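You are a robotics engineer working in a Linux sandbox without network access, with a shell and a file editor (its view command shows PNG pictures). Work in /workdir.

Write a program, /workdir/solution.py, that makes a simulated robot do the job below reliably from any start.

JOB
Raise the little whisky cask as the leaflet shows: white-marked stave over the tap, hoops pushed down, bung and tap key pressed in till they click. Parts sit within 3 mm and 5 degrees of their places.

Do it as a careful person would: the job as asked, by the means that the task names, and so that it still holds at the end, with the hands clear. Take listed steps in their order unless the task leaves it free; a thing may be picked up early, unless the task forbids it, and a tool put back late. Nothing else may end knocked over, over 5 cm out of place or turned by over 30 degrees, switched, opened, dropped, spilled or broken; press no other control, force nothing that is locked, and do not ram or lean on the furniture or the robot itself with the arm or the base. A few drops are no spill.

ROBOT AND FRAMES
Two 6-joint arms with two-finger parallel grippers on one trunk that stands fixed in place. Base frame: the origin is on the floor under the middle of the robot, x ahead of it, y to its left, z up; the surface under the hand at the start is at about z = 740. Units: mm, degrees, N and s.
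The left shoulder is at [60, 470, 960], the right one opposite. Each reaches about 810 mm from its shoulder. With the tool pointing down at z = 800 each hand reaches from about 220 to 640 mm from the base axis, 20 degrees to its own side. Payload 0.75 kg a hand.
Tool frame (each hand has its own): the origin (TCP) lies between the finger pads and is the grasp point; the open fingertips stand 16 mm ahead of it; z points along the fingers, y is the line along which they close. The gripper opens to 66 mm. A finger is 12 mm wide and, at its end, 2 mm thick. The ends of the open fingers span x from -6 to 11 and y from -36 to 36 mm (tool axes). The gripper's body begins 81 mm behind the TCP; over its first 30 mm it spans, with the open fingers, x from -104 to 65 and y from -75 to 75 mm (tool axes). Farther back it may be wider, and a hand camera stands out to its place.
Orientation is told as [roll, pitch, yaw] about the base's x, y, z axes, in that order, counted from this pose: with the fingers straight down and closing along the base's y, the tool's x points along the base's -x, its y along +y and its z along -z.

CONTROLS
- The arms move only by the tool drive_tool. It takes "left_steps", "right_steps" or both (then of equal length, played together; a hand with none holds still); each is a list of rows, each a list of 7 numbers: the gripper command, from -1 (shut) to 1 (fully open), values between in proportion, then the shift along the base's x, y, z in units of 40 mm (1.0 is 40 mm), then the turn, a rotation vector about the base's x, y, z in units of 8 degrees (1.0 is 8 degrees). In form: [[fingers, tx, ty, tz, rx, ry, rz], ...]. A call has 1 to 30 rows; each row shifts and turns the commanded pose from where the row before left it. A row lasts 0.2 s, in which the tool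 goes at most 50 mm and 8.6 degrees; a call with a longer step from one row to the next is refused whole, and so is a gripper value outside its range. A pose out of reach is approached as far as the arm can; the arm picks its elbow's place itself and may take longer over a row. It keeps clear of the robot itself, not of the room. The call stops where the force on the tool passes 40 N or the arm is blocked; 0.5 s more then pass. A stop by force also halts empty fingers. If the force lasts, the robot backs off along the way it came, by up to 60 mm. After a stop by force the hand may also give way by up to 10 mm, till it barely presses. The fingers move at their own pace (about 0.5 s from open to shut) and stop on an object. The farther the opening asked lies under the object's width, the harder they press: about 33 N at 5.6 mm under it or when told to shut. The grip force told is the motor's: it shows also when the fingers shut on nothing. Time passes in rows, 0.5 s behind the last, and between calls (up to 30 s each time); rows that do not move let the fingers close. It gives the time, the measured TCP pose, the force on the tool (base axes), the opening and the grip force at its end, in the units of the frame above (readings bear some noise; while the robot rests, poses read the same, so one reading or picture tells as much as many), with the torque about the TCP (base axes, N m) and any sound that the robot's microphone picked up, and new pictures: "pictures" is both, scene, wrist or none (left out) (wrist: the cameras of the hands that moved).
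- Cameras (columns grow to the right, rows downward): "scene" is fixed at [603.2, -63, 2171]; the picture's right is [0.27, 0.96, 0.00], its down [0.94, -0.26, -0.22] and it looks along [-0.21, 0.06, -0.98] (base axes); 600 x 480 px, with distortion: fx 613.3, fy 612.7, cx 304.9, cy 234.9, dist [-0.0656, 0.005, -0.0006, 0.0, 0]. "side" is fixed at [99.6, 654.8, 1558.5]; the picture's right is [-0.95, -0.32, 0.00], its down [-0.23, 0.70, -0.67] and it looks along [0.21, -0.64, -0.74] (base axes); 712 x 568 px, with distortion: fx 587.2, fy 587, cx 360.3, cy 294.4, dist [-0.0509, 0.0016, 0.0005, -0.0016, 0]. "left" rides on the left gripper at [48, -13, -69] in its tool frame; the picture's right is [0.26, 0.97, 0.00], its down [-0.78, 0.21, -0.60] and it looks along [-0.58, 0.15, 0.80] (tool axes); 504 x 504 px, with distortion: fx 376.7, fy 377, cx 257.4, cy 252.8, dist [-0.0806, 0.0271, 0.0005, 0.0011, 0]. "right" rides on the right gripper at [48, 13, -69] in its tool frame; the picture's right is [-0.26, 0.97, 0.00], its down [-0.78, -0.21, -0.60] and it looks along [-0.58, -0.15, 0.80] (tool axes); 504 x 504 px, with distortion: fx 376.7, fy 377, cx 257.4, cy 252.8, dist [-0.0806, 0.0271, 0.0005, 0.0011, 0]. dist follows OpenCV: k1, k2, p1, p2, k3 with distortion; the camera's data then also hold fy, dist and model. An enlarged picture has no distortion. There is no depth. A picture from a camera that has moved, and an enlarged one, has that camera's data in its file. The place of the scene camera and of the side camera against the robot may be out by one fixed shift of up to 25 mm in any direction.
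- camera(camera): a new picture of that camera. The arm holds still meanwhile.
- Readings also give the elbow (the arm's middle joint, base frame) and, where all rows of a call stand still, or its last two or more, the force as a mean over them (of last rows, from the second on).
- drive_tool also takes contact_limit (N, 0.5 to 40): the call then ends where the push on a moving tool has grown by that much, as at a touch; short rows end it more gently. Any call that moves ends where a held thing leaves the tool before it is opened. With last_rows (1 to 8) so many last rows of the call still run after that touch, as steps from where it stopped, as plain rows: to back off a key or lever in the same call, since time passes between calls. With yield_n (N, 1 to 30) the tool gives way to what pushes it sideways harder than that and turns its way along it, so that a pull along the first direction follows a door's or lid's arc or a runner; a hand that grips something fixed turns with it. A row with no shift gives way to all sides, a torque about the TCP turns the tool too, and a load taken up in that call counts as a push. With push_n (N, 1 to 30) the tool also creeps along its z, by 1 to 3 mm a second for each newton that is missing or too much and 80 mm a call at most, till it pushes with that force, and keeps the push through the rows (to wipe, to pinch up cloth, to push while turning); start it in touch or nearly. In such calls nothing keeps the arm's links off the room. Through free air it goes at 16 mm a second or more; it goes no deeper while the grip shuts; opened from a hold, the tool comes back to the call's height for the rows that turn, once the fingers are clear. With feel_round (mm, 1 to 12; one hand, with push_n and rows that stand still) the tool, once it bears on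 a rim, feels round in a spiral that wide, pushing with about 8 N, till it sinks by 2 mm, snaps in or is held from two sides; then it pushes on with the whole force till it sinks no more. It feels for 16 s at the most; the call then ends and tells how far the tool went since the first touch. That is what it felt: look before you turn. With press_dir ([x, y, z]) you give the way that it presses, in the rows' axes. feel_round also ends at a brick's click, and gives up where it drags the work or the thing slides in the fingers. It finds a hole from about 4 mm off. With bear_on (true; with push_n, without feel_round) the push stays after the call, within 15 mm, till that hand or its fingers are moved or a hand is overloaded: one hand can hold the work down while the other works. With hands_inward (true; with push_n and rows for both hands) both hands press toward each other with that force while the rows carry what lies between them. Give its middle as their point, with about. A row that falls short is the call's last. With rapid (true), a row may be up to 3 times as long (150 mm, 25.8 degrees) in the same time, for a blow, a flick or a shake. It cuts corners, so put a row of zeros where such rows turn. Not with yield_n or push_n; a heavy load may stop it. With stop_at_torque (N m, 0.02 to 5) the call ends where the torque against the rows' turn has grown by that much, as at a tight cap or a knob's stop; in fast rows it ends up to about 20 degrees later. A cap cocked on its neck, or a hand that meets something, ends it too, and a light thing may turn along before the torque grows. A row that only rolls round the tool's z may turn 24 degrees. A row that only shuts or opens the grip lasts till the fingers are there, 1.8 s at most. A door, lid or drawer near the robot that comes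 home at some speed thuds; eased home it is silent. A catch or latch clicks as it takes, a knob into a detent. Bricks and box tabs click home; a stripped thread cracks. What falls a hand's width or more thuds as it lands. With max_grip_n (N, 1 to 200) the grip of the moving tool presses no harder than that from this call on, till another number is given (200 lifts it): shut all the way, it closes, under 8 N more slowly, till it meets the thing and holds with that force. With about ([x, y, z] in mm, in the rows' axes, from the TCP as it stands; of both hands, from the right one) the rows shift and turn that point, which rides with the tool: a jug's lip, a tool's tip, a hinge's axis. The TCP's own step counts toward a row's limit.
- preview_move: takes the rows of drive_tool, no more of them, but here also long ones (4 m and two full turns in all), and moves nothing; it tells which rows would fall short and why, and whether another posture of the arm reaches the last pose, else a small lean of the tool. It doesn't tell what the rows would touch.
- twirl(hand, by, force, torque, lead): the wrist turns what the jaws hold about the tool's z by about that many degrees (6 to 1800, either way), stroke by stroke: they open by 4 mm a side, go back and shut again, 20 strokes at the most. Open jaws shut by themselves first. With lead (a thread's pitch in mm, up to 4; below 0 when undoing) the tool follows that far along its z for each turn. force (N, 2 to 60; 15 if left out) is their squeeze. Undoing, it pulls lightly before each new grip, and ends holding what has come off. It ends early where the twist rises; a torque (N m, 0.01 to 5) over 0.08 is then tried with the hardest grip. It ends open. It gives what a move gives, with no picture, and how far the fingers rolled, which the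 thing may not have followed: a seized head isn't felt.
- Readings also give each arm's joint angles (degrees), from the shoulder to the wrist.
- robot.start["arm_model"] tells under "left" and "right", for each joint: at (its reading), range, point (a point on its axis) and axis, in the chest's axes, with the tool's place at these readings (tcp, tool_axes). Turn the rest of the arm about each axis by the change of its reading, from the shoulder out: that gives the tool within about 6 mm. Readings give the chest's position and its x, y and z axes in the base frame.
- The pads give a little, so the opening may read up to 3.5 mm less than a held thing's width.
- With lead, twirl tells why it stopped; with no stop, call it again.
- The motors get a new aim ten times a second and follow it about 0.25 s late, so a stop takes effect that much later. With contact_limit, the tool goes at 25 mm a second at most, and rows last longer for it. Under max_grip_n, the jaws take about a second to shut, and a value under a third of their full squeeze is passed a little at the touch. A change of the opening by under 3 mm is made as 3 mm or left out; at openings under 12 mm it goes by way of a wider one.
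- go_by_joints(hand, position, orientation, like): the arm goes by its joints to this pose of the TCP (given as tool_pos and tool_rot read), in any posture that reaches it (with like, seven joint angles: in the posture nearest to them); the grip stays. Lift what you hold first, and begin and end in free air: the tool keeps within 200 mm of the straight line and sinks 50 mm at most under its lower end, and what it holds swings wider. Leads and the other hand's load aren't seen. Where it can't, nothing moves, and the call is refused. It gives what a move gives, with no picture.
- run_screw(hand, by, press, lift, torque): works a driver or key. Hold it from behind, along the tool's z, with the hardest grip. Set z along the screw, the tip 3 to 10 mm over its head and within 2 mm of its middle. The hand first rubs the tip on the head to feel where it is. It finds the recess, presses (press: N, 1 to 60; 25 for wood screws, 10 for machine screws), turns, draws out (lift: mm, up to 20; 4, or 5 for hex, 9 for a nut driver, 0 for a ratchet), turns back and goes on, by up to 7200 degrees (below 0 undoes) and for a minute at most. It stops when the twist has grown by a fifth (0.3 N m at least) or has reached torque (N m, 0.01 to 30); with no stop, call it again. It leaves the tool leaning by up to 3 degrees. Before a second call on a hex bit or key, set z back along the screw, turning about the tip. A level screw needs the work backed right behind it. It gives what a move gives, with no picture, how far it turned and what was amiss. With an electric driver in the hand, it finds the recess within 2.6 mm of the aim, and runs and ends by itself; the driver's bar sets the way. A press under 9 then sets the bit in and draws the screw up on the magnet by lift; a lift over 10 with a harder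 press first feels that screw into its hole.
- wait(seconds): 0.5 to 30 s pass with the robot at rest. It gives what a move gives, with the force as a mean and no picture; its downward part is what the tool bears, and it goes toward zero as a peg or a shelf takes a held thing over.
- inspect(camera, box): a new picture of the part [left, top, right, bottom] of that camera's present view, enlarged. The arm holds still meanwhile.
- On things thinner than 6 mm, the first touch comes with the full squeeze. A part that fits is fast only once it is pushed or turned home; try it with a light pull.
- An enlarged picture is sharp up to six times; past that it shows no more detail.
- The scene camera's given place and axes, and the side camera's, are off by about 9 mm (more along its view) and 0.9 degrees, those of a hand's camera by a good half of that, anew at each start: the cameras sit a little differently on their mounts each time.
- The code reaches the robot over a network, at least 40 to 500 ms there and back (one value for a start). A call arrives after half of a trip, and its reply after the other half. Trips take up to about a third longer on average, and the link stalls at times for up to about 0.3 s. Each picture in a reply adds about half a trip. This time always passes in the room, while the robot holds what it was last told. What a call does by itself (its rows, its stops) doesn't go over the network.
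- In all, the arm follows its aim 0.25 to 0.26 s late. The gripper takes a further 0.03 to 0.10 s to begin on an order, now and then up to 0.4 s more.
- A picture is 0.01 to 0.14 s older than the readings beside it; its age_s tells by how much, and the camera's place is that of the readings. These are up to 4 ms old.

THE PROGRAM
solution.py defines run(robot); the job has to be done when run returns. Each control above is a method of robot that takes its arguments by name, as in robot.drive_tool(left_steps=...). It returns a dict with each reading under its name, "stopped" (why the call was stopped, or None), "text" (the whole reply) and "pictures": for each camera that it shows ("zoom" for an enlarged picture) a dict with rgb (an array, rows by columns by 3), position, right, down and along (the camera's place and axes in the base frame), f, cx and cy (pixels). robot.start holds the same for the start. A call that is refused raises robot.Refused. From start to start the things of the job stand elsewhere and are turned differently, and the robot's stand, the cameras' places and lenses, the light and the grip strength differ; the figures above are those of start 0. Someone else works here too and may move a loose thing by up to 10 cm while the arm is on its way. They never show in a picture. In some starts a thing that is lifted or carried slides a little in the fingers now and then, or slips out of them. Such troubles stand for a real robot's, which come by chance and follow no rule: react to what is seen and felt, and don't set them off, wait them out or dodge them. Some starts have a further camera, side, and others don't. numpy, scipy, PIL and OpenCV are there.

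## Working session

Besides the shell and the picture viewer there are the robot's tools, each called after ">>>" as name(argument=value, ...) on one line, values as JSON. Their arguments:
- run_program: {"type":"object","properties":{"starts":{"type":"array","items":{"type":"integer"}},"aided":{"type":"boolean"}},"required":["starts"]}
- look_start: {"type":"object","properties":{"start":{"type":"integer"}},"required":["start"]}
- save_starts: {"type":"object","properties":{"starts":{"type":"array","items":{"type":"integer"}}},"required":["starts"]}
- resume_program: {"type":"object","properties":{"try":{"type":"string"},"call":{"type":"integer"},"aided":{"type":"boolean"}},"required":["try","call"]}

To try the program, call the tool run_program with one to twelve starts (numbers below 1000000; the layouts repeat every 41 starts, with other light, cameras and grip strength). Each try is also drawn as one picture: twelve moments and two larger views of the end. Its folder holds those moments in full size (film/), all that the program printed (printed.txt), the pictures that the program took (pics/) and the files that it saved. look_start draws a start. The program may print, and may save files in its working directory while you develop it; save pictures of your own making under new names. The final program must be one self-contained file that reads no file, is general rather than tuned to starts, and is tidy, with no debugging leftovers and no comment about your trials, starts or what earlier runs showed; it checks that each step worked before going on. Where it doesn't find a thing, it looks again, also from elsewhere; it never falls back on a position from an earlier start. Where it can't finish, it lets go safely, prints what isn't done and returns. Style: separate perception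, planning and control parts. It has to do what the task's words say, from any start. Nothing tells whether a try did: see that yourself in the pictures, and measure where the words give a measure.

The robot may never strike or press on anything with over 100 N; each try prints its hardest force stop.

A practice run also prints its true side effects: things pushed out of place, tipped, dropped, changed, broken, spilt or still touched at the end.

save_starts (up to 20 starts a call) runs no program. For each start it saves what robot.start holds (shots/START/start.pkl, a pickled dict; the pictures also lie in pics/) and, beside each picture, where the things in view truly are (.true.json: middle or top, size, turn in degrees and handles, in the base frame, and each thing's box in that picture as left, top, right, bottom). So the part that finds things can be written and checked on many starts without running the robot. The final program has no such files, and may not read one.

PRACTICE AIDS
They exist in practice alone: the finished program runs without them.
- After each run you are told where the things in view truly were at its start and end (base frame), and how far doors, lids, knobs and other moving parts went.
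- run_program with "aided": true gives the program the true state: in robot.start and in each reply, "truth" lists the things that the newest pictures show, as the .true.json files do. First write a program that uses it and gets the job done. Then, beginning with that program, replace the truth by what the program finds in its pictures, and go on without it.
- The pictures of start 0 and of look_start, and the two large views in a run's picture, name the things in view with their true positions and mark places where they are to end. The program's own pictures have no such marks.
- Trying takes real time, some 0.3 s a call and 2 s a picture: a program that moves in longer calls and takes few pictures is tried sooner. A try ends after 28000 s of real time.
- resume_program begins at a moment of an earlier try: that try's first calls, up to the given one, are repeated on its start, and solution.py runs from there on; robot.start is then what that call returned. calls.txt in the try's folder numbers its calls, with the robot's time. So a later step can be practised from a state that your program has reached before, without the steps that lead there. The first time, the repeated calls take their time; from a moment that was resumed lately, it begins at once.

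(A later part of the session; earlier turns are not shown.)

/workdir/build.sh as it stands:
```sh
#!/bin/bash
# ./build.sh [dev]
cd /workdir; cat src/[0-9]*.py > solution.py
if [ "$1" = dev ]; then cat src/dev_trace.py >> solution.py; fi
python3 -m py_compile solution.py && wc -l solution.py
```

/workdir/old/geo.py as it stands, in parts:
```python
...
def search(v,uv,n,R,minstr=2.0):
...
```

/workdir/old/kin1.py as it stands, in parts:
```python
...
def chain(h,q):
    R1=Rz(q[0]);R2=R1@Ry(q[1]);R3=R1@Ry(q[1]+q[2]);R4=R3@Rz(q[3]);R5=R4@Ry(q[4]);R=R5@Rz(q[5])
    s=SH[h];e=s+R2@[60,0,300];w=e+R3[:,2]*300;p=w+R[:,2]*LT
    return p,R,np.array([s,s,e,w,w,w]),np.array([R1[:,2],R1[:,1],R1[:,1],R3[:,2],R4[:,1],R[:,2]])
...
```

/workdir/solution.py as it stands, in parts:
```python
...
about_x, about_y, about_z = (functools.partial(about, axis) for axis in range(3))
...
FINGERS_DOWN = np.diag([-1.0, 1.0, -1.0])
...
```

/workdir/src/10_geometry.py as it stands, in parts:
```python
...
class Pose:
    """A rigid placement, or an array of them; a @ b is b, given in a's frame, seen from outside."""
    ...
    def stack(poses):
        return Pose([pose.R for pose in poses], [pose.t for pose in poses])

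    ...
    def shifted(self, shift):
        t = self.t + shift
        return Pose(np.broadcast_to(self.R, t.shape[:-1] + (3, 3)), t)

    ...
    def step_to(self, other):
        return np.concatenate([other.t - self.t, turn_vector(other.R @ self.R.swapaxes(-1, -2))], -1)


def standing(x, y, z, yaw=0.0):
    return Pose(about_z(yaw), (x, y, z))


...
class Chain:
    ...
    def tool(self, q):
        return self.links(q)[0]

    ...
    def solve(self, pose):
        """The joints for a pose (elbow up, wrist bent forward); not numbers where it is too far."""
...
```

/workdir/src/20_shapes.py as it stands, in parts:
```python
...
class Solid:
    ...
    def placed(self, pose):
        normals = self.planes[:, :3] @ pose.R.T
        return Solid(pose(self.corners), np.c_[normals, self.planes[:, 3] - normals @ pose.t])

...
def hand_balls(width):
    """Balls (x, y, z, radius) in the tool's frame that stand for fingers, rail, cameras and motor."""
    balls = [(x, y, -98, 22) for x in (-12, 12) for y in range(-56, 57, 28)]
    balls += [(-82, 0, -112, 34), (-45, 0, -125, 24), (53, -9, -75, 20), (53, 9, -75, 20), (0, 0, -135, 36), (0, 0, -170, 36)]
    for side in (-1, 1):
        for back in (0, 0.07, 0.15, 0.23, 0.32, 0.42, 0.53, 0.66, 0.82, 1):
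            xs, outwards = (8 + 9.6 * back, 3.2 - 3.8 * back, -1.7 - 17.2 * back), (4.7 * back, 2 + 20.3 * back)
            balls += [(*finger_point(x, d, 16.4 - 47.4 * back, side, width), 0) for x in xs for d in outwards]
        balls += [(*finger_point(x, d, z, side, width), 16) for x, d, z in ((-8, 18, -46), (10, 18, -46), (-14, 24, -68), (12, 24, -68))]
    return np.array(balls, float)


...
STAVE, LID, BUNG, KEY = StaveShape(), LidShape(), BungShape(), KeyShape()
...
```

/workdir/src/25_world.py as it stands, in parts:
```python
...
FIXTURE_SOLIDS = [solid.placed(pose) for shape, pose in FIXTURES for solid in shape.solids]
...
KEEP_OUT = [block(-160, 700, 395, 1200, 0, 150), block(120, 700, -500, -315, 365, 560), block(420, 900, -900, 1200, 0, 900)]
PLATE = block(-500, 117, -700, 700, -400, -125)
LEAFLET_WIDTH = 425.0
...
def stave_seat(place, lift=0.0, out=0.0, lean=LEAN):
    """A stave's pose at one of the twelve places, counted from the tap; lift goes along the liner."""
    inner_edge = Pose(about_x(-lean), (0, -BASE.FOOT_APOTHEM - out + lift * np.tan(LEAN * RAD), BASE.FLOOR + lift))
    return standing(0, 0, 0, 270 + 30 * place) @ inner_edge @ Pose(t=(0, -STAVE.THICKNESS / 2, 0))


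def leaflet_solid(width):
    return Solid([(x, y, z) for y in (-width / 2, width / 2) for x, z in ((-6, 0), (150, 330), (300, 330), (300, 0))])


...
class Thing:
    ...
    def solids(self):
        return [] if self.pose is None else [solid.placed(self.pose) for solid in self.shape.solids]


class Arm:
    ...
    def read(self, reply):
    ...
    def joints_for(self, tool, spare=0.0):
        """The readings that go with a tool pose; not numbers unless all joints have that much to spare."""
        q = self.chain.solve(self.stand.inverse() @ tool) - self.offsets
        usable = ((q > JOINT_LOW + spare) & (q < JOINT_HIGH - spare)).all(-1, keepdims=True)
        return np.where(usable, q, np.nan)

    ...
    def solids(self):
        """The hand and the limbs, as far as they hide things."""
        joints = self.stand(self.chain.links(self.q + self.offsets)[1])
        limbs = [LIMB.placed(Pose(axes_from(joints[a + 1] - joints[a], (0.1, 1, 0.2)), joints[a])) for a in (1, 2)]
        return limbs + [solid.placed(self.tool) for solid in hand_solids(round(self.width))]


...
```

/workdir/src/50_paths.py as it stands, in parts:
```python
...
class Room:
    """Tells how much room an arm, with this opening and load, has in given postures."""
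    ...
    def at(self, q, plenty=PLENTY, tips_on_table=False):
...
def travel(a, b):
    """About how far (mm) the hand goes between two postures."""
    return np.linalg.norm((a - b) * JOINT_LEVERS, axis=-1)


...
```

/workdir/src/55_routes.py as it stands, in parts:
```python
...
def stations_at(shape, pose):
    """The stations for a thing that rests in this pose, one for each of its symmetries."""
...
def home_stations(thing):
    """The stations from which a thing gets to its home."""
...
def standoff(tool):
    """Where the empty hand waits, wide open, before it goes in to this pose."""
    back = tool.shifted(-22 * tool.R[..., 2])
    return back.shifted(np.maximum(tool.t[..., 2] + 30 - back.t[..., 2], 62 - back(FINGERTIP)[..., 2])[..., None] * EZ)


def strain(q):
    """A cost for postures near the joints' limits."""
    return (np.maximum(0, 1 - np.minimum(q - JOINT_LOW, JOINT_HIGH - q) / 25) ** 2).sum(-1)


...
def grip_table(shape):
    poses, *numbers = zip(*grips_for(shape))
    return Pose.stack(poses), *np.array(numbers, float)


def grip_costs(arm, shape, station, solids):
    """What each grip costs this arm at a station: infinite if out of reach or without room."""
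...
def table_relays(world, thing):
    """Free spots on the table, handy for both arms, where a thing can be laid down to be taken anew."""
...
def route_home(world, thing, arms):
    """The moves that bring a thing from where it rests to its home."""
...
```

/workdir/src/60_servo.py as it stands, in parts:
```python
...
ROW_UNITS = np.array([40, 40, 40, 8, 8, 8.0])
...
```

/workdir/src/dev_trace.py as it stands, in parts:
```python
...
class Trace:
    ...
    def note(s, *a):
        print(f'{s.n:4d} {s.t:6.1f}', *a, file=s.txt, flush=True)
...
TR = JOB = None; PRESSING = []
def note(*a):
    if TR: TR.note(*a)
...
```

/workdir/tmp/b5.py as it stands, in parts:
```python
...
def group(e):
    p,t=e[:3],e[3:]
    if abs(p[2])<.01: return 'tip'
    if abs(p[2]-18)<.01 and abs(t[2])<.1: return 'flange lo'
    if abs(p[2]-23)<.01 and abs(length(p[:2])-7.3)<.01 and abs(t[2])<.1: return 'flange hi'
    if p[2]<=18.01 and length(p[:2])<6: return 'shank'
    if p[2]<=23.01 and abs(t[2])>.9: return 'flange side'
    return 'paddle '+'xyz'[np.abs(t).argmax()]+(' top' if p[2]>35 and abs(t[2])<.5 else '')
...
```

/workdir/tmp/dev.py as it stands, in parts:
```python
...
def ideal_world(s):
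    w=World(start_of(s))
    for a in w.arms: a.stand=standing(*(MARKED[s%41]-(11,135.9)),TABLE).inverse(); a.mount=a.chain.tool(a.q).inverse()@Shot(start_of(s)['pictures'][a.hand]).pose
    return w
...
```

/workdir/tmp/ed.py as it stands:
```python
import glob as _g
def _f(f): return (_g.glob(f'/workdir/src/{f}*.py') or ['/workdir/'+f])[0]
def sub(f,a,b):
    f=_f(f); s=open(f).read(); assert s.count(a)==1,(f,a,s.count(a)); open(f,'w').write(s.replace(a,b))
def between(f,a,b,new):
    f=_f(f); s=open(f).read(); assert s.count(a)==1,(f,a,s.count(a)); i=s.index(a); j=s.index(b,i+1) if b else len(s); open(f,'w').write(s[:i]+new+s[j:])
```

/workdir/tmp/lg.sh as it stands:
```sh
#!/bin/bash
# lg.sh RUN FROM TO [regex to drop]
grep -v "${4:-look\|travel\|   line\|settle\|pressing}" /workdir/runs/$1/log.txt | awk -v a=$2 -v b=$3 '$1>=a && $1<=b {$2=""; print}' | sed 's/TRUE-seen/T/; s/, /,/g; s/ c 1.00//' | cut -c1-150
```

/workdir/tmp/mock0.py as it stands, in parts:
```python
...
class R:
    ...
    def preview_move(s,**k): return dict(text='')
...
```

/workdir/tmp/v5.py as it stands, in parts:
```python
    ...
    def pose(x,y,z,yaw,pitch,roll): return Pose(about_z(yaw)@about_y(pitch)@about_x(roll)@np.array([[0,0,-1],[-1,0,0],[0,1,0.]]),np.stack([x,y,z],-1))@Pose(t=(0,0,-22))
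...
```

```bash
cd /workdir; cat tmp/r5.py; cat > tmp/b8.py <<'E'
exec(open('/workdir/tmp/dev.py').read())
def done_world(s,leaf=(254,0)):
    w=ideal_world(s)
    for k,st in enumerate(w.staves): st.pose=st.home=stave_seat(k)
    for t in w.loose: t.pose=t.home
    w.leaflet=leaflet_solid(LEAFLET_WIDTH+30).placed(standing(*leaf,0)); return w
def key_pose(x,y,yaw): return standing(x,y,0,yaw)@KEY.rests[0][0]
if __name__=='__main__':
  for s,p in ((0,(148.9,-70.8,-11)),(1,(-53.3,-276.6,-104))):
    w=done_world(s); t=w.key; t.pose=key_pose(*p); sol=w.solids([t])
    print(s,'paddle',t.pose(KEY.middle))
    for a in w.arms:
        print(a.hand,'start',sorted({int(i) for st in stations_at(KEY,t.pose) for i in np.flatnonzero(np.isfinite(grip_costs(a,KEY,st,sol)))}))
        print(a.hand,'home',sorted({int(i) for st in home_stations(t) for i in np.flatnonzero(np.isfinite(grip_costs(a,KEY,st,sol)))}))
    print([r[0].pose(KEY.skin).mean(0).round() for r in table_relays(w,t)[::12]])
    print([(m.arm.hand,m.end.pose.t.round()) for m in route_home(w,t,w.arms)])
E
timeout 580 python tmp/b8.py; grep LEAFLET runs/017*/log.txt | cut -c9-; tmp/lg.sh 017_start1 660 900 | tail -8;  tmp/lg.sh 017_start0 835 900 | tail -6
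```

```text
exec(open('/workdir/tmp/mock.py').read().split("if __name__")[0])
def tiltof(g): return round(np.degrees(np.arctan2(g.pose.R[0,2]+g.pose.R[1,2],-g.pose.R[2,2])))
def ready(s,upto):
    robot,job=mock_job(s); w=job.world
    for k,st in enumerate(w.staves): st.home=st.pose=stave_seat(k)
    for th in w.loose: th.pose=th.home if w.loose.index(th)<upto else TRUE[th.shape]
    return w
if __name__=='__main__':
  for m,s in LAYOUTS.items():
    for upto in (4,5):
        w=ready(s,upto); th=w.loose[upto]; out=[]
        for a in w.arms:
            c=np.min([grip_costs(a,th.shape,st,w.solids([th])) for st in home_stations(th)],0)
            G=grips_for(th.shape); out.append(a.hand[0]+' '+' '.join(f'{tiltof(G[i])}{"ab"[i%2]}:{c[i]:.1f}' for i in np.flatnonzero(np.isfinite(c)) if G[i].opening in (44,52) and (upto==4 and i%2==0 or abs(tiltof(G[i]))>50 and upto==5)))
        print(s,tuple(map(int,m)),th.name[:3],th.pose.t.round(),len(route_home(w,th,w.arms)),' | '.join(out))
0 paddle [ 143.09 -100.69    5.47]
left start []
left home [18, 20, 40, 42, 72, 73, 74, 75, 76, 77, 78, 79, 80, 81, 82, 99, 100, 101, 102, 103, 104, 105, 106, 107, 108, 109]
right start [4, 5, 6, 7, 8, 9, 10, 11, 12, 13, 14, 15, 17, 19, 21, 26, 27, 28, 29, 30, 31, 32, 33, 34, 35, 36, 37, 39, 41, 43, 50, 51, 52, 53, 54, 55, 57, 65, 67]
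right home [18, 20, 40, 42, 72, 73, 74, 75, 76, 77, 78, 79, 80, 81, 82, 99, 100, 101, 102, 103, 104, 105, 106, 107, 108, 109]
[array([-119., -172.,    8.]), array([-119.,  -60.,    8.]), array([-119.,   60.,    8.]), array([-119.,  172.,    8.]), array([ -71., -116.,    8.]), array([-71., 116.,   8.]), array([129.,   4.,   8.])]
[]
1 paddle [ -82.84 -269.23    5.47]
left start []
left home [18, 20, 40, 42, 72, 73, 74, 75, 76, 77, 78, 79, 80, 81, 82, 99, 100, 101, 102, 103, 104, 105, 106, 107, 108, 109]
right start [0, 2, 3, 5, 22, 24, 25, 27]
right home [18, 20, 40, 42, 72, 73, 74, 75, 76, 77, 78, 79, 80, 81, 82, 99, 100, 101, 102, 103, 104, 105, 106, 107, 108, 109]
[array([-119., -204.,    8.]), array([-119., -132.,    8.]), array([-119.,  -60.,    8.]), array([-119.,   60.,    8.]), array([ -47., -140.,    8.]), array([  57., -116.,    8.]), array([121., -52.,   8.])]
[]
_start0/log.txt:  24   51.8 LEAFLET [254.0, 56.0, 0.0]
_start1/log.txt:  21   52.2 LEAFLET [281.0, 16.0, 0.0]
_start10/log.txt:  20   52.6 LEAFLET [257.0, -16.0, 0.0]
_start14/log.txt:  23   64.8 LEAFLET [263.0, 16.0, 0.0]
_start2/log.txt:  21   50.3 LEAFLET [257.0, -48.0, 0.0]
_start21/log.txt:  22   56.0 LEAFLET [242.0, -88.0, 0.0]
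_start3/log.txt:  28   67.8 LEAFLET [272.0, 24.0, 0.0]
_start32/log.txt:  20   37.1 LEAFLET [275.0, -80.0, 0.0]
_start4/log.txt:  25   54.8 LEAFLET [245.0, -64.0, 0.0]
_start5/log.txt:  29   71.8 LEAFLET [251.0, 112.0, 0.0]
_start6/log.txt:  19   41.7 LEAFLET [263.0, -8.0, 0.0]
_start7/log.txt:  21   55.9 LEAFLET [275.0, -64.0, 0.0]
681  shut 26.4
681  PRESS [-0.0,-0.0,-30.0] at [0.6,0.3,243.9] r 0.7 11.9
684  TEXT heard: snap
685  pressed to [0.4,0.4,235.9] r 0.6 click True
692  at_rest bung 2 sup 0.86 n 121 home[-0.5,-0.0,-0.1,-0.2,-0.3,0.0]
693  MISHAP the tap key is out of sight or out of reach
693  MISHAP the tap key is out of sight or out of reach
693  MISHAP the tap key is out of sight or out of reach
842  TEXT heard: snap
843  pressed to [0.8,2.0,236.5] r 2.1 click True
850  at_rest bung 2 sup 0.87 n 145 home[0.3,-0.7,0.4,0.4,0.2,0.0]
851  MISHAP the tap key is out of sight or out of reach
851  MISHAP the tap key is out of sight or out of reach
851  MISHAP the tap key is out of sight or out of reach
```

```bash
cd /workdir; cat > tmp/b9.py <<'E'
__name__='x'
exec(open('/workdir/tmp/b8.py').read())
for s in (0,1,4,32):
    w=done_world(s); t=w.key; t.pose=key_pose(148.9,-70.8,-11); sol=w.solids([t])
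    rest=KEY.rests[0][0]; rest=rest.shifted(-rest(KEY.skin).mean(0)*(1,1,0))
    home={a:np.min([grip_costs(a,KEY,st,sol) for st in home_stations(t)],0) for a in w.arms}
    print(s,{a.hand:{int(i):round(float(c[i]),1) for i in np.flatnonzero(np.isfinite(c[:22]))} for a,c in home.items()})
    a=w.arms[1]; G=grip_table(KEY)[0]
    for x in range(200,-170,-50):
        row=''
        for y in range(100,-350,-50):
            best=np.inf;n=0
            for yaw in range(0,360,30):
                P=standing(x,y,0,yaw)@rest
                if not np.isfinite(a.joints_for(P@G[np.flatnonzero(np.isfinite(home[a][:44]))],4)).any(): continue
                c=(grip_costs(a,KEY,stations_at(KEY,P)[0],sol)+home[a]).min(); best=min(best,c); n+=np.isfinite(c)
            row+=f'{best:4.1f}/{n:<2d}' if n else '   .   '
        print(f'{x:5d}',row)
E
timeout 580 python tmp/b9.py
```

```text
0 {'left': {18: 0.3, 20: 0.2}, 'right': {18: 0.3, 20: 0.2}}
  200    .      .      .      .      .      .      .      .      .   
  150    .      .      .      .      .      .      .      .      .   
  100    .      .      .      .      .      .      .      .      .   
   50    .      .      .      .      .      .      .      .      .   
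    0    .      .      .      .      .      .      .      .      .   
  -50    .      .      .      .      .      .      .      .      .   
 -100    .      .      .      .      .      .      .      .      .   
 -150    .      .      .      .      .      .      .      .      .   
1 {'left': {18: 0.3, 20: 0.2}, 'right': {18: 0.3, 20: 0.2}}
  200    .      .      .      .      .      .      .      .      .   
  150    .      .      .      .      .      .      .      .      .   
  100    .      .      .      .      .      .      .      .      .   
   50    .      .      .      .      .      .      .      .      .   
    0    .      .      .      .      .      .      .      .      .   
  -50    .      .      .      .      .      .      .      .      .   
 -100    .      .      .      .      .      .      .      .      .   
 -150    .      .      .      .      .      .      .      .      .   
4 {'left': {18: 0.3, 20: 0.2}, 'right': {18: 0.4, 20: 0.3}}
  200    .      .      .      .      .      .      .      .      .   
  150    .      .      .      .      .      .      .      .      .   
  100    .      .      .      .      .      .      .      .      .   
   50    .      .      .      .      .      .      .      .      .   
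    0    .      .      .      .      .      .      .      .      .   
  -50    .      .      .      .      .      .      .      .      .   
 -100    .      .      .      .      .      .      .      .      .   
 -150    .      .      .      .      .      .      .      .      .   
32 {'left': {}, 'right': {18: 0.3, 20: 0.2}}
  200    .      .      .      .      .      .      .      .      .   
  150    .      .      .      .      .      .      .      .      .   
  100    .      .      .      .      .      .      .      .      .   
   50    .      .      .      .      .      .      .      .      .   
    0    .      .      .      .      .      .      .      .      .   
  -50    .      .      .      .      .      .      .      .      .   
 -100    .      .      .      .      .      .      .      .      .   
 -150    .      .      .      .      .      .      .      .      .   
```

```bash
cd /workdir; cat > tmp/b9.py <<'E'
__name__='x'
exec(open('/workdir/tmp/b8.py').read())
for m,s in LAYOUTS.items():
    w=done_world(s); t=w.key; h=t.home; sol=w.solids([t])
    if s not in (0,4,32,2,5,10,21): continue
    print(s,m)
    for tw in (0,15,30,45,60,90,-60,-45,-30,-15):
        t.home=h@Pose(about_z(tw))
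        home={a:np.min([grip_costs(a,KEY,st,sol) for st in home_stations(t)],0) for a in w.arms}
        print(f'{tw:4d}',' | '.join(a.hand[0]+' '+''.join('.' if not np.isfinite(x) else str(min(9,int(x*3))) for x in np.r_[c[:22:2]])+' '+''.join('.' if not np.isfinite(x) else str(min(9,int(x*3))) for x in np.r_[c[1:22:2]]) for a,c in home.items()))
E
timeout 580 python tmp/b9.py
```

```text
0 (np.int64(361), np.int64(131))
   0 l .........00 ........... | r .........00 ...........
  15 l .........00 ........... | r .........00 ...........
  30 l .........10 ........... | r .........00 ...........
  45 l ........... ........... | r .........00 ...........
  60 l ........... ........... | r ........... ...........
  90 l ........... ........... | r ........... ...........
 -60 l ........... ........... | r ........... ...........
 -45 l .........00 ........... | r ........... ...........
 -30 l .........00 ........... | r .........10 ...........
 -15 l .........00 ........... | r .........00 ...........
2 (np.int64(411), np.int64(130))
   0 l ....0000000 ........... | r ....0000000 ...........
  15 l ....0000000 ........... | r ....0000000 ...........
  30 l ......11111 ........... | r ...10000000 ...........
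  45 l ........... ........... | r .....110000 ...........
  60 l ........... ........... | r ........... ...........
  90 l ........... ........... | r ........... ...........
 -60 l ........... ........... | r ........... ...........
 -45 l ....1100000 ........... | r ........... ...........
 -30 l ...10000000 ........... | r ....1000000 ...........
 -15 l ....0000000 ........... | r ....0000000 ...........
4 (np.int64(361), np.int64(230))
   0 l .........00 ........... | r .........10 ...........
  15 l .........00 ........... | r .........00 ...........
  30 l .........00 ........... | r .........00 ...........
  45 l .........00 ........... | r .........00 ...........
  60 l ........333 ........... | r .......333. ...........
  90 l ........... ........... | r ........... ...........
 -60 l ........... ........... | r ........... ...........
 -45 l .........10 ........... | r ........... ...........
 -30 l .........00 ........... | r ........... ...........
 -15 l .........00 ........... | r ........... ...........
5 (np.int64(411), np.int64(330))
   0 l ....0000000 ........... | r ........... ...........
  15 l ....0000000 ........... | r ........... ...........
  30 l ...10000000 ........... | r ....0111111 ...........
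  45 l ...10000000 ........... | r ...10000000 ...........
  60 l ...31122223 ...31111122 | r .....23..33 .....11..22
  90 l ........... ........... | r ........... ...........
 -60 l ..........4 ........... | r ........... ...........
 -45 l ........... ........... | r ........... ...........
 -30 l .......1111 ........... | r ........... ...........
 -15 l .....000000 ........... | r ........... ...........
10 (np.int64(511), np.int64(231))
   0 l ...00000000 ...20000000 | r ........... ...........
  15 l ...00000000 ...20000000 | r ...00000000 ...20000000
  30 l ...00000000 ...00000000 | r ...00000000 ...00000000
  45 l ....0000000 ....0000000 | r ....1000111 ....0000111
  60 l ........... ........... | r ........... ...........
  90 l ........... ........... | r ........... ...........
 -60 l ........333 ........222 | r ........... ...........
 -45 l ........... ........... | r ........... ...........
 -30 l ....1110000 .....000000 | r ........... ...........
 -15 l ...00000000 ...20000000 | r ........... ...........
21 (np.int64(461), np.int64(81))
   0 l ...00000000 ........... | r ...00000000 ...........
  15 l ........111 ........... | r ...00000000 ...........
  30 l ........... ........... | r ...10000000 ...20...100
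  45 l ........... ........... | r ..........1 ...........
  60 l ........... ........... | r ........... ...........
  90 l ........... ........... | r ........... ...........
 -60 l ........... ........... | r ........... ...........
 -45 l ....1000011 ....1000001 | r ......11111 ......11111
 -30 l ...00000000 ...20...100 | r ...00000000 ...21...100
 -15 l ...00000000 ........... | r ...00000000 ...........
32 (np.int64(361), np.int64(-20))
   0 l ........... ........... | r .........00 ...........
  15 l ........... ........... | r .........00 ...........
  30 l ........... ........... | r .........00 ...........
  45 l ........... ........... | r ..........2 ...........
  60 l ........... ........... | r ........... ...........
  90 l ........... ........... | r ........... ...........
 -60 l .....122333 ........... | r ....2122233 ...........
 -45 l .........00 ........... | r .........00 ...........
 -30 l .........00 ........... | r .........00 ...........
 -15 l .........11 ........... | r .........00 ...........
```

```bash
cd /workdir; cat > src/dev_extra.py <<'E'
def dev_work(job):
    import re
    arm = job.world.arms[1]; r = TR
    here = arm.chain.tool(arm.q)
    def test(a, b, R):
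        A = Pose(R, a); up = Pose(R, np.array(a) + (30, 0, 80))
        rows = [np.r_[1, here.step_to(up) / ROW_UNITS], np.r_[1, up.step_to(A) / ROW_UNITS]] + [np.r_[1, (np.array(b) - a) / 28 / 40, 0, 0, 0]] * 28
        try: t = r.robot.preview_move(right_steps=np.array(rows).tolist())['text']
        except r.Refused as e: t = 'REF ' + str(e)
        m = re.search(r'row (\d+)', t); k = int(m.group(1)) if m else None
        return (None if k is None else np.array(a) + (np.array(b) - a) * (k - 2) / 28), k, 'body' in t
    B = hand_balls(66)
    for ax, tilts in (('y', (0, 30, 40, 45, 50, 55, 60, 70, -45, -50, -55, -60, -65, -70, -80)), ('x', (30, 40, 50, 60))):
      for t in tilts:
        options = [(about_z(yaw) @ FINGERS_DOWN @ (about_y(t) if ax == 'y' else about_x(t)), y) for yaw in range(0, 360, 15) for y in (-50, 50)]
        low = -((B[:, :3] @ options[0][0].T)[:, 2] - B[:, 3]).min()
        def cost(o):
            q = arm.chain.solve(Pose(o[0], (50, o[1], 835 + low)))
            return np.nan_to_num(strain(q) + travel(q, arm.q) / 2000, nan=99)
        R, y = min(options, key=cost)
        p, k, body = test((50, y, 835 + low + 8), (50, y, 835 + low - 20), R)
        note(ax, t, 'down in tool', np.round(-R[2], 2), 'model', round(low, 1), 'robot', p is not None and round(p[2] - 835, 1), k, body)
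    for z in (830, 815, 790):
        note('edge', z, test((205, -150, z + 16), (177, -150, z + 16), FINGERS_DOWN))
E
./build.sh dev
```

```text
2486 solution.py
```

>>> run_program(starts=[32], aided=true)

```text
start 32: the program ran to its end; ended at 3 s after 22 calls; force stops 0; side effects: none; picture: runs/019_start32/film.png
truly, at the start (base frame, mm): marked tap stave middle [361.0, -20.0, 815.0], turned 0.0 degrees; oak stave middle [425.0, 165.0, 815.0], turned 0.0 degrees; oak stave middle [425.0, 128.0, 815.0], turned 0.0 degrees; oak stave middle [425.0, 91.0, 815.0], turned 0.0 degrees; oak stave middle [425.0, 54.0, 815.0], turned 0.0 degrees; oak stave middle [425.0, 17.0, 815.0], turned 0.0 degrees; oak stave middle [425.0, -20.0, 815.0], turned 0.0 degrees; oak stave middle [361.0, 165.0, 815.0], turned 0.0 degrees; oak stave middle [361.0, 128.0, 815.0], turned 0.0 degrees; oak stave middle [361.0, 91.0, 815.0], turned 0.0 degrees; oak stave middle [361.0, 54.0, 815.0], turned 0.0 degrees; oak stave middle [361.0, 17.0, 815.0], turned 0.0 degrees; large hoop middle [277.0, -367.0, 747.0], turned 90.0 degrees; medium hoop middle [517.0, -366.0, 747.0], turned 5.0 degrees; small hoop middle [247.0, 155.0, 747.0], turned 78.0 degrees; cask lid middle [255.0, -8.0, 757.0], turned 98.0 degrees
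truly, at the end (base frame, mm): marked tap stave middle [361.0, -20.0, 815.0], turned 0.0 degrees; oak stave middle [425.0, 165.0, 815.0], turned 0.0 degrees; oak stave middle [425.0, 128.0, 815.0], turned 0.0 degrees; oak stave middle [425.0, 91.0, 815.0], turned 0.0 degrees; oak stave middle [425.0, 54.0, 815.0], turned 0.0 degrees; oak stave middle [425.0, 17.0, 815.0], turned 0.0 degrees; oak stave middle [425.0, -20.0, 815.0], turned 0.0 degrees; oak stave middle [361.0, 165.0, 815.0], turned 0.0 degrees; oak stave middle [361.0, 128.0, 815.0], turned 0.0 degrees; oak stave middle [361.0, 91.0, 815.0], turned 0.0 degrees; oak stave middle [361.0, 54.0, 815.0], turned 0.0 degrees; oak stave middle [361.0, 17.0, 815.0], turned 0.0 degrees; large hoop middle [277.0, -367.0, 747.0], turned 90.0 degrees; medium hoop middle [517.0, -366.0, 747.0], turned 5.0 degrees; small hoop middle [247.0, 155.0, 747.0], turned 78.0 degrees; cask lid middle [255.0, -8.0, 757.0], turned 98.0 degrees
calls 0 sim 0.0 real 4
```

```bash
cd /workdir; cut -c13-190 runs/019_start32/log.txt
```

```text
y 0 down in tool [-0. -0.  1.] model 16.4 robot 9.4 17 True
y 30 down in tool [-0.5  -0.    0.87] model 15.1 robot 9.1 16 True
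y 40 down in tool [-0.64 -0.    0.77] model 13.7 robot 7.7 16 True
y 45 down in tool [-0.71 -0.    0.71] model 12.8 robot 6.8 16 True
y 50 down in tool [-0.77 -0.    0.64] model 24.8 robot 5.8 29 True
y 55 down in tool [-0.82 -0.    0.57] model 36.9 robot False None False
y 60 down in tool [-0.87 -0.    0.5 ] model 49.0 robot 31.0 28 True
y 70 down in tool [-0.94 -0.    0.34] model 72.7 robot 56.7 26 True
y -45 down in tool [ 0.71 -0.    0.71] model 17.3 robot 11.3 16 True
y -50 down in tool [ 0.77 -0.    0.64] model 16.7 robot 10.7 16 True
y -55 down in tool [ 0.82 -0.    0.57] model 20.4 robot 9.4 21 True
y -60 down in tool [ 0.87 -0.    0.5 ] model 28.4 robot 9.4 29 True
y -65 down in tool [ 0.91 -0.    0.42] model 36.3 robot 18.3 28 True
y -70 down in tool [ 0.94 -0.    0.34] model 44.2 robot 27.2 27 True
y -80 down in tool [ 0.98 -0.    0.17] model 59.2 robot 43.2 26 True
x 30 down in tool [-0.    0.5   0.87] model 31.7 robot 24.7 17 True
x 40 down in tool [-0.    0.64  0.77] model 35.1 robot 28.1 17 True
x 50 down in tool [-0.    0.77  0.64] model 37.4 robot 30.4 17 True
x 60 down in tool [-0.    0.87  0.5 ] model 38.5 robot 31.5 17 True
edge 830 (array([ 183., -150.,  846.]), 24, True)
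edge 815 (array([ 185., -150.,  831.]), 22, True)
edge 790 (array([ 191., -150.,  806.]), 16, True)
```

```bash
cd /workdir; rm src/dev_extra.py
python - <<'E'
exec(open('tmp/ed.py').read())
sub('20_shapes','''    balls += [(-82, 0, -112, 34), (-45, 0, -125, 24), (53, -9, -75, 20), (53, 9, -75, 20), (0, 0, -135, 36), (0, 0, -170, 36)]
    for side in (-1, 1):
''','''    balls += [(-45, 0, -125, 24), (-80, 0, -135, 28), (0, 0, -135, 36), (0, 0, -170, 36)]
    for side in (-1, 1):
        balls += [(-90, 10 * side, -122, 22), (-68, 8 * side, -110, 21), (50, 12 * side, -82, 16.5)]
''')
sub('25_world','-700, 700, -400, -125)','-700, 700, -400, -126.5)')
E
cat > tmp/b9.py <<'E'
__name__='x'
exec(open('/workdir/tmp/b8.py').read())
KEYS=[(148.9,-70.8,-11),(-53.3,-276.6,-104),(79.4,-309.5,-95),(198.4,-347.9,175),(53.1,-372.1,-146),(-124.5,-351.2,148),(-61.1,-343.4,-109),(-10,-336,28),(-113.5,-319.4,52),(-128.9,-327.3,139),(-128,-273.8,8),(62.2,-204.3,-144)]
BUNGS=[(-135.6,-295.8),(122.6,-310.9),(-162.6,-194.3),(-138.6,-47.6),(129,-349),(107.6,-304.9),(42.1,-166.7),(182.3,-289.2),(103.3,-328.2),(-145,32.3),(-142.7,10.9),(127.3,42.1)]
if len(sys.argv)>1:
  for m,s in list(LAYOUTS.items())[int(sys.argv[1])::2]:
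    w=done_world(s); t=w.key; row='';t0=time.time()
    for p in KEYS:
        t.pose=key_pose(*p); r=route_home(w,t,w.arms); row+=' '+(''.join(m.arm.hand[0] for m in r) or '-').ljust(3)
    t.pose=None; t=w.bung; row+=' |'
    for p in BUNGS:
        t.pose=standing(*p,0); r=route_home(w,t,w.arms); row+=' '+(''.join(m.arm.hand[0] for m in r) or '-').ljust(2)
    print(f'{s:2d}',tuple(map(int,m)),row,round(time.time()-t0),flush=True)
E
(timeout 570 python tmp/b9.py 0 > tmp/o0.txt & timeout 570 python tmp/b9.py 1 > tmp/o1.txt; wait); cat tmp/o0.txt tmp/o1.txt
```

```text
 0 (361, 131)  r   rr  rr  rr  r   rr  rr  r   rr  rr  rr  rr  | r  r  -  rr r  r  r  r  r  -  -  l  28
 2 (411, 130)  r   rr  rr  rr  r   r   rr  r   rr  r   r   rr  | r  r  r  r  r  r  r  r  r  l  l  l  17
 4 (361, 230)  r   rr  rr  rr  r   rr  rr  r   rr  rr  rr  rr  | r  r  -  l  r  r  r  r  r  -  -  l  33
 6 (411, 180)  r   rr  rr  rr  r   r   rr  r   rr  r   r   rr  | r  r  r  l  r  r  r  r  r  l  l  l  20
10 (511, 231)  -   rl  rl  rl  rl  rl  rl  rl  rl  rl  rl  rl  | r  r  l  l  r  r  r  r  r  l  l  l  28
14 (461, 230)  -   r   rl  rl  r   r   r   r   rl  r   r   rl  | r  r  l  l  r  r  r  r  r  l  l  l  18
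21 (461, 81)  r   r   rr  rr  r   r   r   r   rr  r   r   rr  | r  r  r  r  r  r  r  r  r  r  r  -  19
 1 (361, 180)  r   rr  rr  rr  r   rr  rr  r   rr  rr  rr  rr  | r  r  -  l  r  r  r  r  r  -  -  l  28
 3 (411, 280)  -   rl  rl  rl  rl  rl  rl  rl  rl  rl  rl  rl  | l  r  l  l  r  r  l  r  r  l  l  l  38
 5 (411, 330)  ll  rl  rl  rl  rl  rl  rl  rl  rl  rl  rl  rl  | l  rl l  l  rl rl l  rl rl l  l  l  62
 7 (461, 130)  r   r   rr  rr  r   r   r   r   rr  r   r   rr  | r  r  r  r  r  r  r  r  r  l  l  l  15
11 (411, 230)  r   rr  rr  rr  r   r   rr  r   rr  r   r   rr  | r  r  l  l  r  r  r  r  r  l  l  l  22
15 (461, 180)  -   r   rl  rl  r   r   r   r   rl  r   r   rl  | r  r  r  l  r  r  r  r  r  l  l  l  17
32 (361, -20)  r   rlr rlr rr  r   rr  rlr r   rr  rr  rlr rr  | r  r  -  r  r  r  r  r  r  -  -  r  27
```

```bash
cd /workdir; cat > tmp/b10.py <<'E'
exec(open('/workdir/tmp/b9.py').read())
for s,name,p in ((10,'key',KEYS[0]),(14,'key',KEYS[0]),(3,'key',KEYS[0]),(15,'key',KEYS[0]),(21,'bung',BUNGS[-1]),(0,'bung',BUNGS[-2]),(0,'bung',BUNGS[-3]),(0,'bung',BUNGS[2])):
    w=done_world(s); t=getattr(w,name); t.pose=key_pose(*p) if name=='key' else standing(*p,0); sol=w.solids([t]); G=grip_table(t.shape)
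    for a in w.arms:
        best=[]
        for st in stations_at(t.shape,t.pose):
            tools=st.pose@G[0]; q=a.joints_for(Pose.stack([tools,st.above[0]@G[0],standoff(tools)]),4); ok=np.flatnonzero(np.isfinite(q).all((0,2)))
            for i in ok:
                best.append((round(min(Room(a,sol,G[2][i]).at(q[0,i],8,True)[0],Room(a,sol,G[1][i]).at(q[1,i],8,True)[0]-2,Room(a,sol,66).at(q[2,i],8,True)[0]-3),1),i,q[:,i]))
        if not best: print(s,name,a.hand,'no ik'); continue
        c,i,q=max(best,key=lambda b:b[0])
        names=['fix%d'%k for k in range(len(FIXTURE_SOLIDS))]+['plate','leaflet']+['part']*200
        print(s,name,a.hand,len(best),c,i,[[(names[k],round(Room(a,[x],wd).at(qq,8,True)[0],1)) for k,x in enumerate(sol) if Room(a,[x],wd).at(qq,8,True)[0]<min(3.9,Room(a,[],wd).at(qq,8,True)[0])][:3] for qq,wd in zip(q,(G[2][i],G[1][i],66))])
E
timeout 570 python tmp/b10.py | sed 's/np.float64//g'
```

```text
10 key left no ik
10 key right no ik
14 key left no ik
14 key right no ik
3 key left 4 -39.0 69 [[('fix0', (-4.7)), ('fix1', (-12.9)), ('fix2', (-5.7))], [('part', (-1.8)), ('part', (-3.0)), ('part', (-2.2))], [('part', (-6.8)), ('part', (-1.8)), ('part', (-3.6))]]
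3 key right no ik
15 key left no ik
15 key right no ik
21 bung left 4 -32.6 21 [[('fix0', (-32.6)), ('fix2', (-15.1)), ('fix11', (-9.9))], [('fix0', (-28.1)), ('part', (-7.0)), ('part', (-23.4))], [('fix0', (-29.1)), ('fix11', (1.6)), ('fix13', (0.9))]]
21 bung right 44 -39.1 2 [[('fix0', (-32.6)), ('fix2', (-12.8)), ('fix9', (-7.1))], [('fix0', (-28.1)), ('part', (1.9)), ('part', (-0.3))], [('fix0', (-36.1)), ('fix1', (2.5)), ('part', (-1.4))]]
0 bung left 828 -7.5 8 [[('fix0', (3.7)), ('plate', (-7.5)), ('part', (-5.2))], [('part', (-0.6)), ('part', (-1.7)), ('part', (-2.6))], [('part', (2.4)), ('part', (-0.7)), ('part', (-0.3))]]
0 bung right 812 -7.5 8 [[('fix0', (3.7)), ('plate', (-7.5)), ('part', (-5.2))], [('part', (-0.6)), ('part', (-1.7)), ('part', (-2.6))], [('part', (2.4)), ('part', (-0.7)), ('part', (-0.3))]]
0 bung left 868 -5.6 13 [[('fix3', (-2.4)), ('plate', (-3.6)), ('part', (2.3))], [], []]
0 bung right 776 -5.6 13 [[('fix3', (-2.4)), ('plate', (-3.6)), ('part', (2.3))], [], []]
0 bung left 64 -32.5 43 [[('plate', (-32.5))], [('plate', (-11.7))], [('plate', (-25.0))]]
0 bung right 868 -0.2 15 [[('plate', (1.2))], [('plate', (1.8))], []]
```

```bash
cd /workdir; for s in 2 0 3 5 10; do echo == $s; awk '/before fitting the small/{f=1} /before pressing in the lid/{f=0} f' runs/017_start$s/log.txt | grep -v "look\|travel\|   line\|settle\|pressing\|shut\|CHECK\|SEARCH" | awk '{$2="";print}' | sed 's/TRUE-seen/T/; s/, /,/g; s/ c 1.00//; s/small hoop//; s/\[-*0.0,-*0.0,-26.0\]//' | cut -c1-120 | sed -n 4,19p; done; grep -n "class HoopShape" -A28 src/20_shapes.py
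```

```text
== 2
662  lowered True [-0.6,-0.0,-0.9,0.1,-0.0,-0.0]
671  at_rest  2 sup 0.84 n 301 home[0.4,1.4,23.7,-0.6,1.6,0.0] T [0.2,0.9,-0.2] tilt 2
671  PUSH_DOWN right az -90 slant 15 r 53.9 z 214.8 depth 17.0
675  PRESS  at [-1.6,-53.5,217.4] r 53.5 19.5
679  pressed to [-2.2,-59.0,191.8] r 59.1 click False
685  at_rest  2 sup 0.84 n 238 home[-1.2,0.3,13.8,-3.9,-12.2,-0.0] T [0.5,1.3,-0.1] tilt 13
685  PUSH_DOWN left az 60 slant 15 r 49.3 z 215.1 depth 27.1
692  PRESS  at [24.3,43.1,217.4] r 49.5 29.4
698  pressed to [24.7,48.3,203.2] r 54.3 click False
700  PRESS  at [27.5,48.4,206.1] r 55.6 18.0
704  pressed to [27.2,51.6,186.2] r 58.3 click False
710  at_rest  2 sup 0.91 n 102 home[0.0,-0.1,0.6,1.9,3.6,0.0] T [-0.4,0.6,-0.1] tilt 4
710  PUSH_DOWN right az -120 slant 15 r 54.5 z 193.9 depth 3.7
714  PRESS [3.5,6.1,-26.0] at [-27.4,-47.1,196.1] r 54.6 5.9
718  pressed to [-27.3,-48.7,189.7] r 55.9 click False
724  at_rest  2 sup 0.97 n 101 home[0.1,0.1,0.2,2.8,-0.9,0.0] T [-0.2,1.0,-0.7] tilt 3
== 0
667  lowered True [0.4,-0.6,0.6,-0.1,0.1,0.1]
675  at_rest  2 sup 0.81 n 317 home[-0.7,-0.6,24.5,-0.1,0.9,0.0] T [-0.4,0.7,-0.0] tilt 1
675  PUSH_DOWN right az -90 slant 15 r 55.7 z 214.9 depth 15.8
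679  PRESS  at [0.2,-56.2,216.5] r 56.2 17.4
683  pressed to [-0.5,-58.4,198.6] r 58.4 click False
689  at_rest  2 sup 0.84 n 273 home[-0.3,0.2,17.6,-0.6,-8.3,-0.0] T [-0.4,0.1,-0.0] tilt 9
689  PUSH_DOWN left az 60 slant 15 r 52.1 z 214.8 depth 26.9
692  PRESS  at [26.9,44.8,216.2] r 52.3 28.4
707  pressed to [29.0,48.6,189.0] r 56.5 click False
713  at_rest  2 sup 0.94 n 136 home[-0.1,-0.3,6.7,1.7,7.1,0.0] T [0.4,0.3,-0.2] tilt 8
713  PUSH_DOWN right az -120 slant 15 r 52.9 z 203.1 depth 14.0
721  PRESS  at [-26.5,-46.1,204.7] r 53.1 15.6
725  pressed to [-32.8,-55.0,177.4] r 64.0 click False
731  at_rest  2 sup 0.94 n 107 home[-0.1,0.0,0.7,-1.8,-0.8,-0.0] T [0.3,-0.0,-0.2] tilt 2
== 3
633  lowered True [1.5,-0.6,1.1,-0.1,-0.1,0.1]
642  at_rest  2 sup 0.88 n 334 home[-1.0,1.0,25.4,-0.0,1.0,0.0] T [-0.3,1.0,0.1] tilt 1
642  PUSH_DOWN left az -90 slant 15 r 56.0 z 215.8 depth 15.8
647  PRESS  at [-0.3,-56.2,217.4] r 56.2 17.5
651  pressed to [-1.9,-56.6,198.9] r 56.6 click False
657  at_rest  2 sup 0.89 n 293 home[-1.6,0.2,19.3,-5.7,-8.8,0.0] T [0.2,0.7,-0.7] tilt 11
657  TAKE left  grip 12 slant 12 home[-1.5,0.6,19.3,-7.8,-7.0,0.0]
660  at_rest  1 sup 0.59 n 51 home[-1.0,0.4,23.5,-1.6,2.2,-0.0] T [0.1,-1.2,-4.9] tilt 11
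671  in_fingers 2 sup 0.77 n 179 [-0.8,-0.7,4.1,-6.4,0.8,-0.3] T [-3.5,0.0,0.6] tilt 6
677  lowered True [-0.1,0.3,0.1,-0.1,-0.1,-0.1]
686  at_rest  2 sup 0.46 n 302 BAD home[0.1,1.5,19.8,-7.7,1.1,0.0] T [-1.6,1.3,0.8] tilt 8
690  at_rest  2 sup 0.65 n 303 home[1.0,2.1,19.6,-7.4,4.5,-0.0] T [-0.6,1.0,0.9] tilt 8
690  PUSH_DOWN left az 0 slant 15 r 50.0 z 217.3 depth 27.7
700  PRESS  at [49.6,-0.3,219.0] r 49.6 29.4
705  pressed to [50.3,0.5,218.4] r 50.3 click False
711  at_rest  2 sup 0.67 n 300 home[1.2,2.4,20.6,-6.9,3.3,-0.0] T [-0.4,1.1,-0.1] tilt 7
== 5
582  lowered True [0.0,-0.1,0.7,0.0,0.0,0.1]
589  at_rest  2 sup 0.85 n 307 home[0.2,-0.5,24.1,0.2,-0.0,0.0] T [-0.4,0.7,-0.6] tilt 0
589  PUSH_DOWN left az -60 slant 15 r 54.5 z 213.8 depth 14.7
594  PRESS  at [27.4,-47.2,215.9] r 54.6 16.8
598  pressed to [23.3,-50.3,193.4] r 55.5 click False
604  at_rest  2 sup 0.41 n 316 BAD home[0.2,0.2,20.3,-9.0,2.2,-0.0] T [2.4,-4.8,-0.7] tilt 17
686  MISHAP the  was not found
766  MISHAP the  is out of sight or out of reach
850  MISHAP the  is out of sight or out of reach
== 10
770  lowered True [0.7,-0.4,-1.7,-0.2,-0.2,-0.0]
778  at_rest  2 sup 0.83 n 329 home[-0.6,0.4,24.3,-0.4,2.5,0.0] T [0.5,0.0,0.2] tilt 2
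778  PUSH_DOWN left az -120 slant 15 r 55.1 z 216.0 depth 17.9
789  PRESS  at [-28.8,-47.5,217.8] r 55.5 19.7
793  pressed to [-32.9,-47.9,191.8] r 58.1 click False
799  at_rest  2 sup 0.49 n 191 BAD home[-0.8,0.7,7.5,-7.2,-4.9,-0.0] T [-0.1,-2.2,8.1] tilt 15
822  MISHAP no camera gets a view
822  MISHAP no camera gets a view
822  MISHAP no camera gets a view
822  MISHAP no camera gets a view
880  MISHAP the  was not found
895  MISHAP no camera gets a view
895  MISHAP no camera gets a view
909  MISHAP no camera gets a view
950  MISHAP the  is out of sight or out of reach
967  MISHAP no camera gets a view
168:class HoopShape(Shape):
169-    """A slightly tapered band; the origin is in the middle of its wide, lower edge."""
170-    HEIGHT, WALL, period = 14.0, 1.7, 15
171-
172-    def __init__(self, radius):
173-        self.radius, self.top_radius = radius, radius - 1.2
174-        section = [(r + side * self.WALL / 2, z) for r, z in ((self.top_radius, self.HEIGHT), (radius, 0)) for side in (-1, 1)]
175-        self.fixed_edges = np.vstack([circle(r, z, 60) for r, z in section])
176-        self.solids = ring_solids([(r + 0.4 * (r < radius - z / 12), z) for r, z in section], 24)
177-        self.skin, self.marks = self.fixed_edges[::3, :3], circle(radius, 0, 4)[:, :3]
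178-        self.rests = [(Pose(), np.vstack([circle(self.top_radius, self.HEIGHT, 36), circle(radius, 0, 24)]))]
179-
180-
181-class LidShape(Shape):
182-    """A disc on a spigot, with a brass collar round the bung's hole."""
183-    RADIUS, UNDERSIDE, FACE, COLLAR, TOP, period = 55.8, 8.4, 18.2, 15.8, 34.0, 15
184-
185-    def __init__(self):
186-        above = np.vstack([circle(self.RADIUS, self.FACE, 60), circle(self.COLLAR, self.TOP, 24), circle(9.3, self.TOP, 16)])
187-        self.fixed_edges = np.vstack([above, circle(self.RADIUS, self.UNDERSIDE, 30), circle(self.COLLAR, self.FACE, 24)])
188-        self.solids = [drum(43, 0, self.UNDERSIDE), drum(self.RADIUS, self.UNDERSIDE, self.FACE, sides=36), drum(self.COLLAR, self.FACE, self.TOP)]
189-        self.skin = np.vstack([solid.corners[::2] for solid in self.solids[:2]])
190-        self.rests = [(Pose(), above[::2])]
191-
192-    def edges(self, eye):
193-        return np.vstack([self.fixed_edges, flanks(self.COLLAR, self.FACE, self.TOP, eye, 4)])
194-
195-
196-class BungShape(Shape):
```

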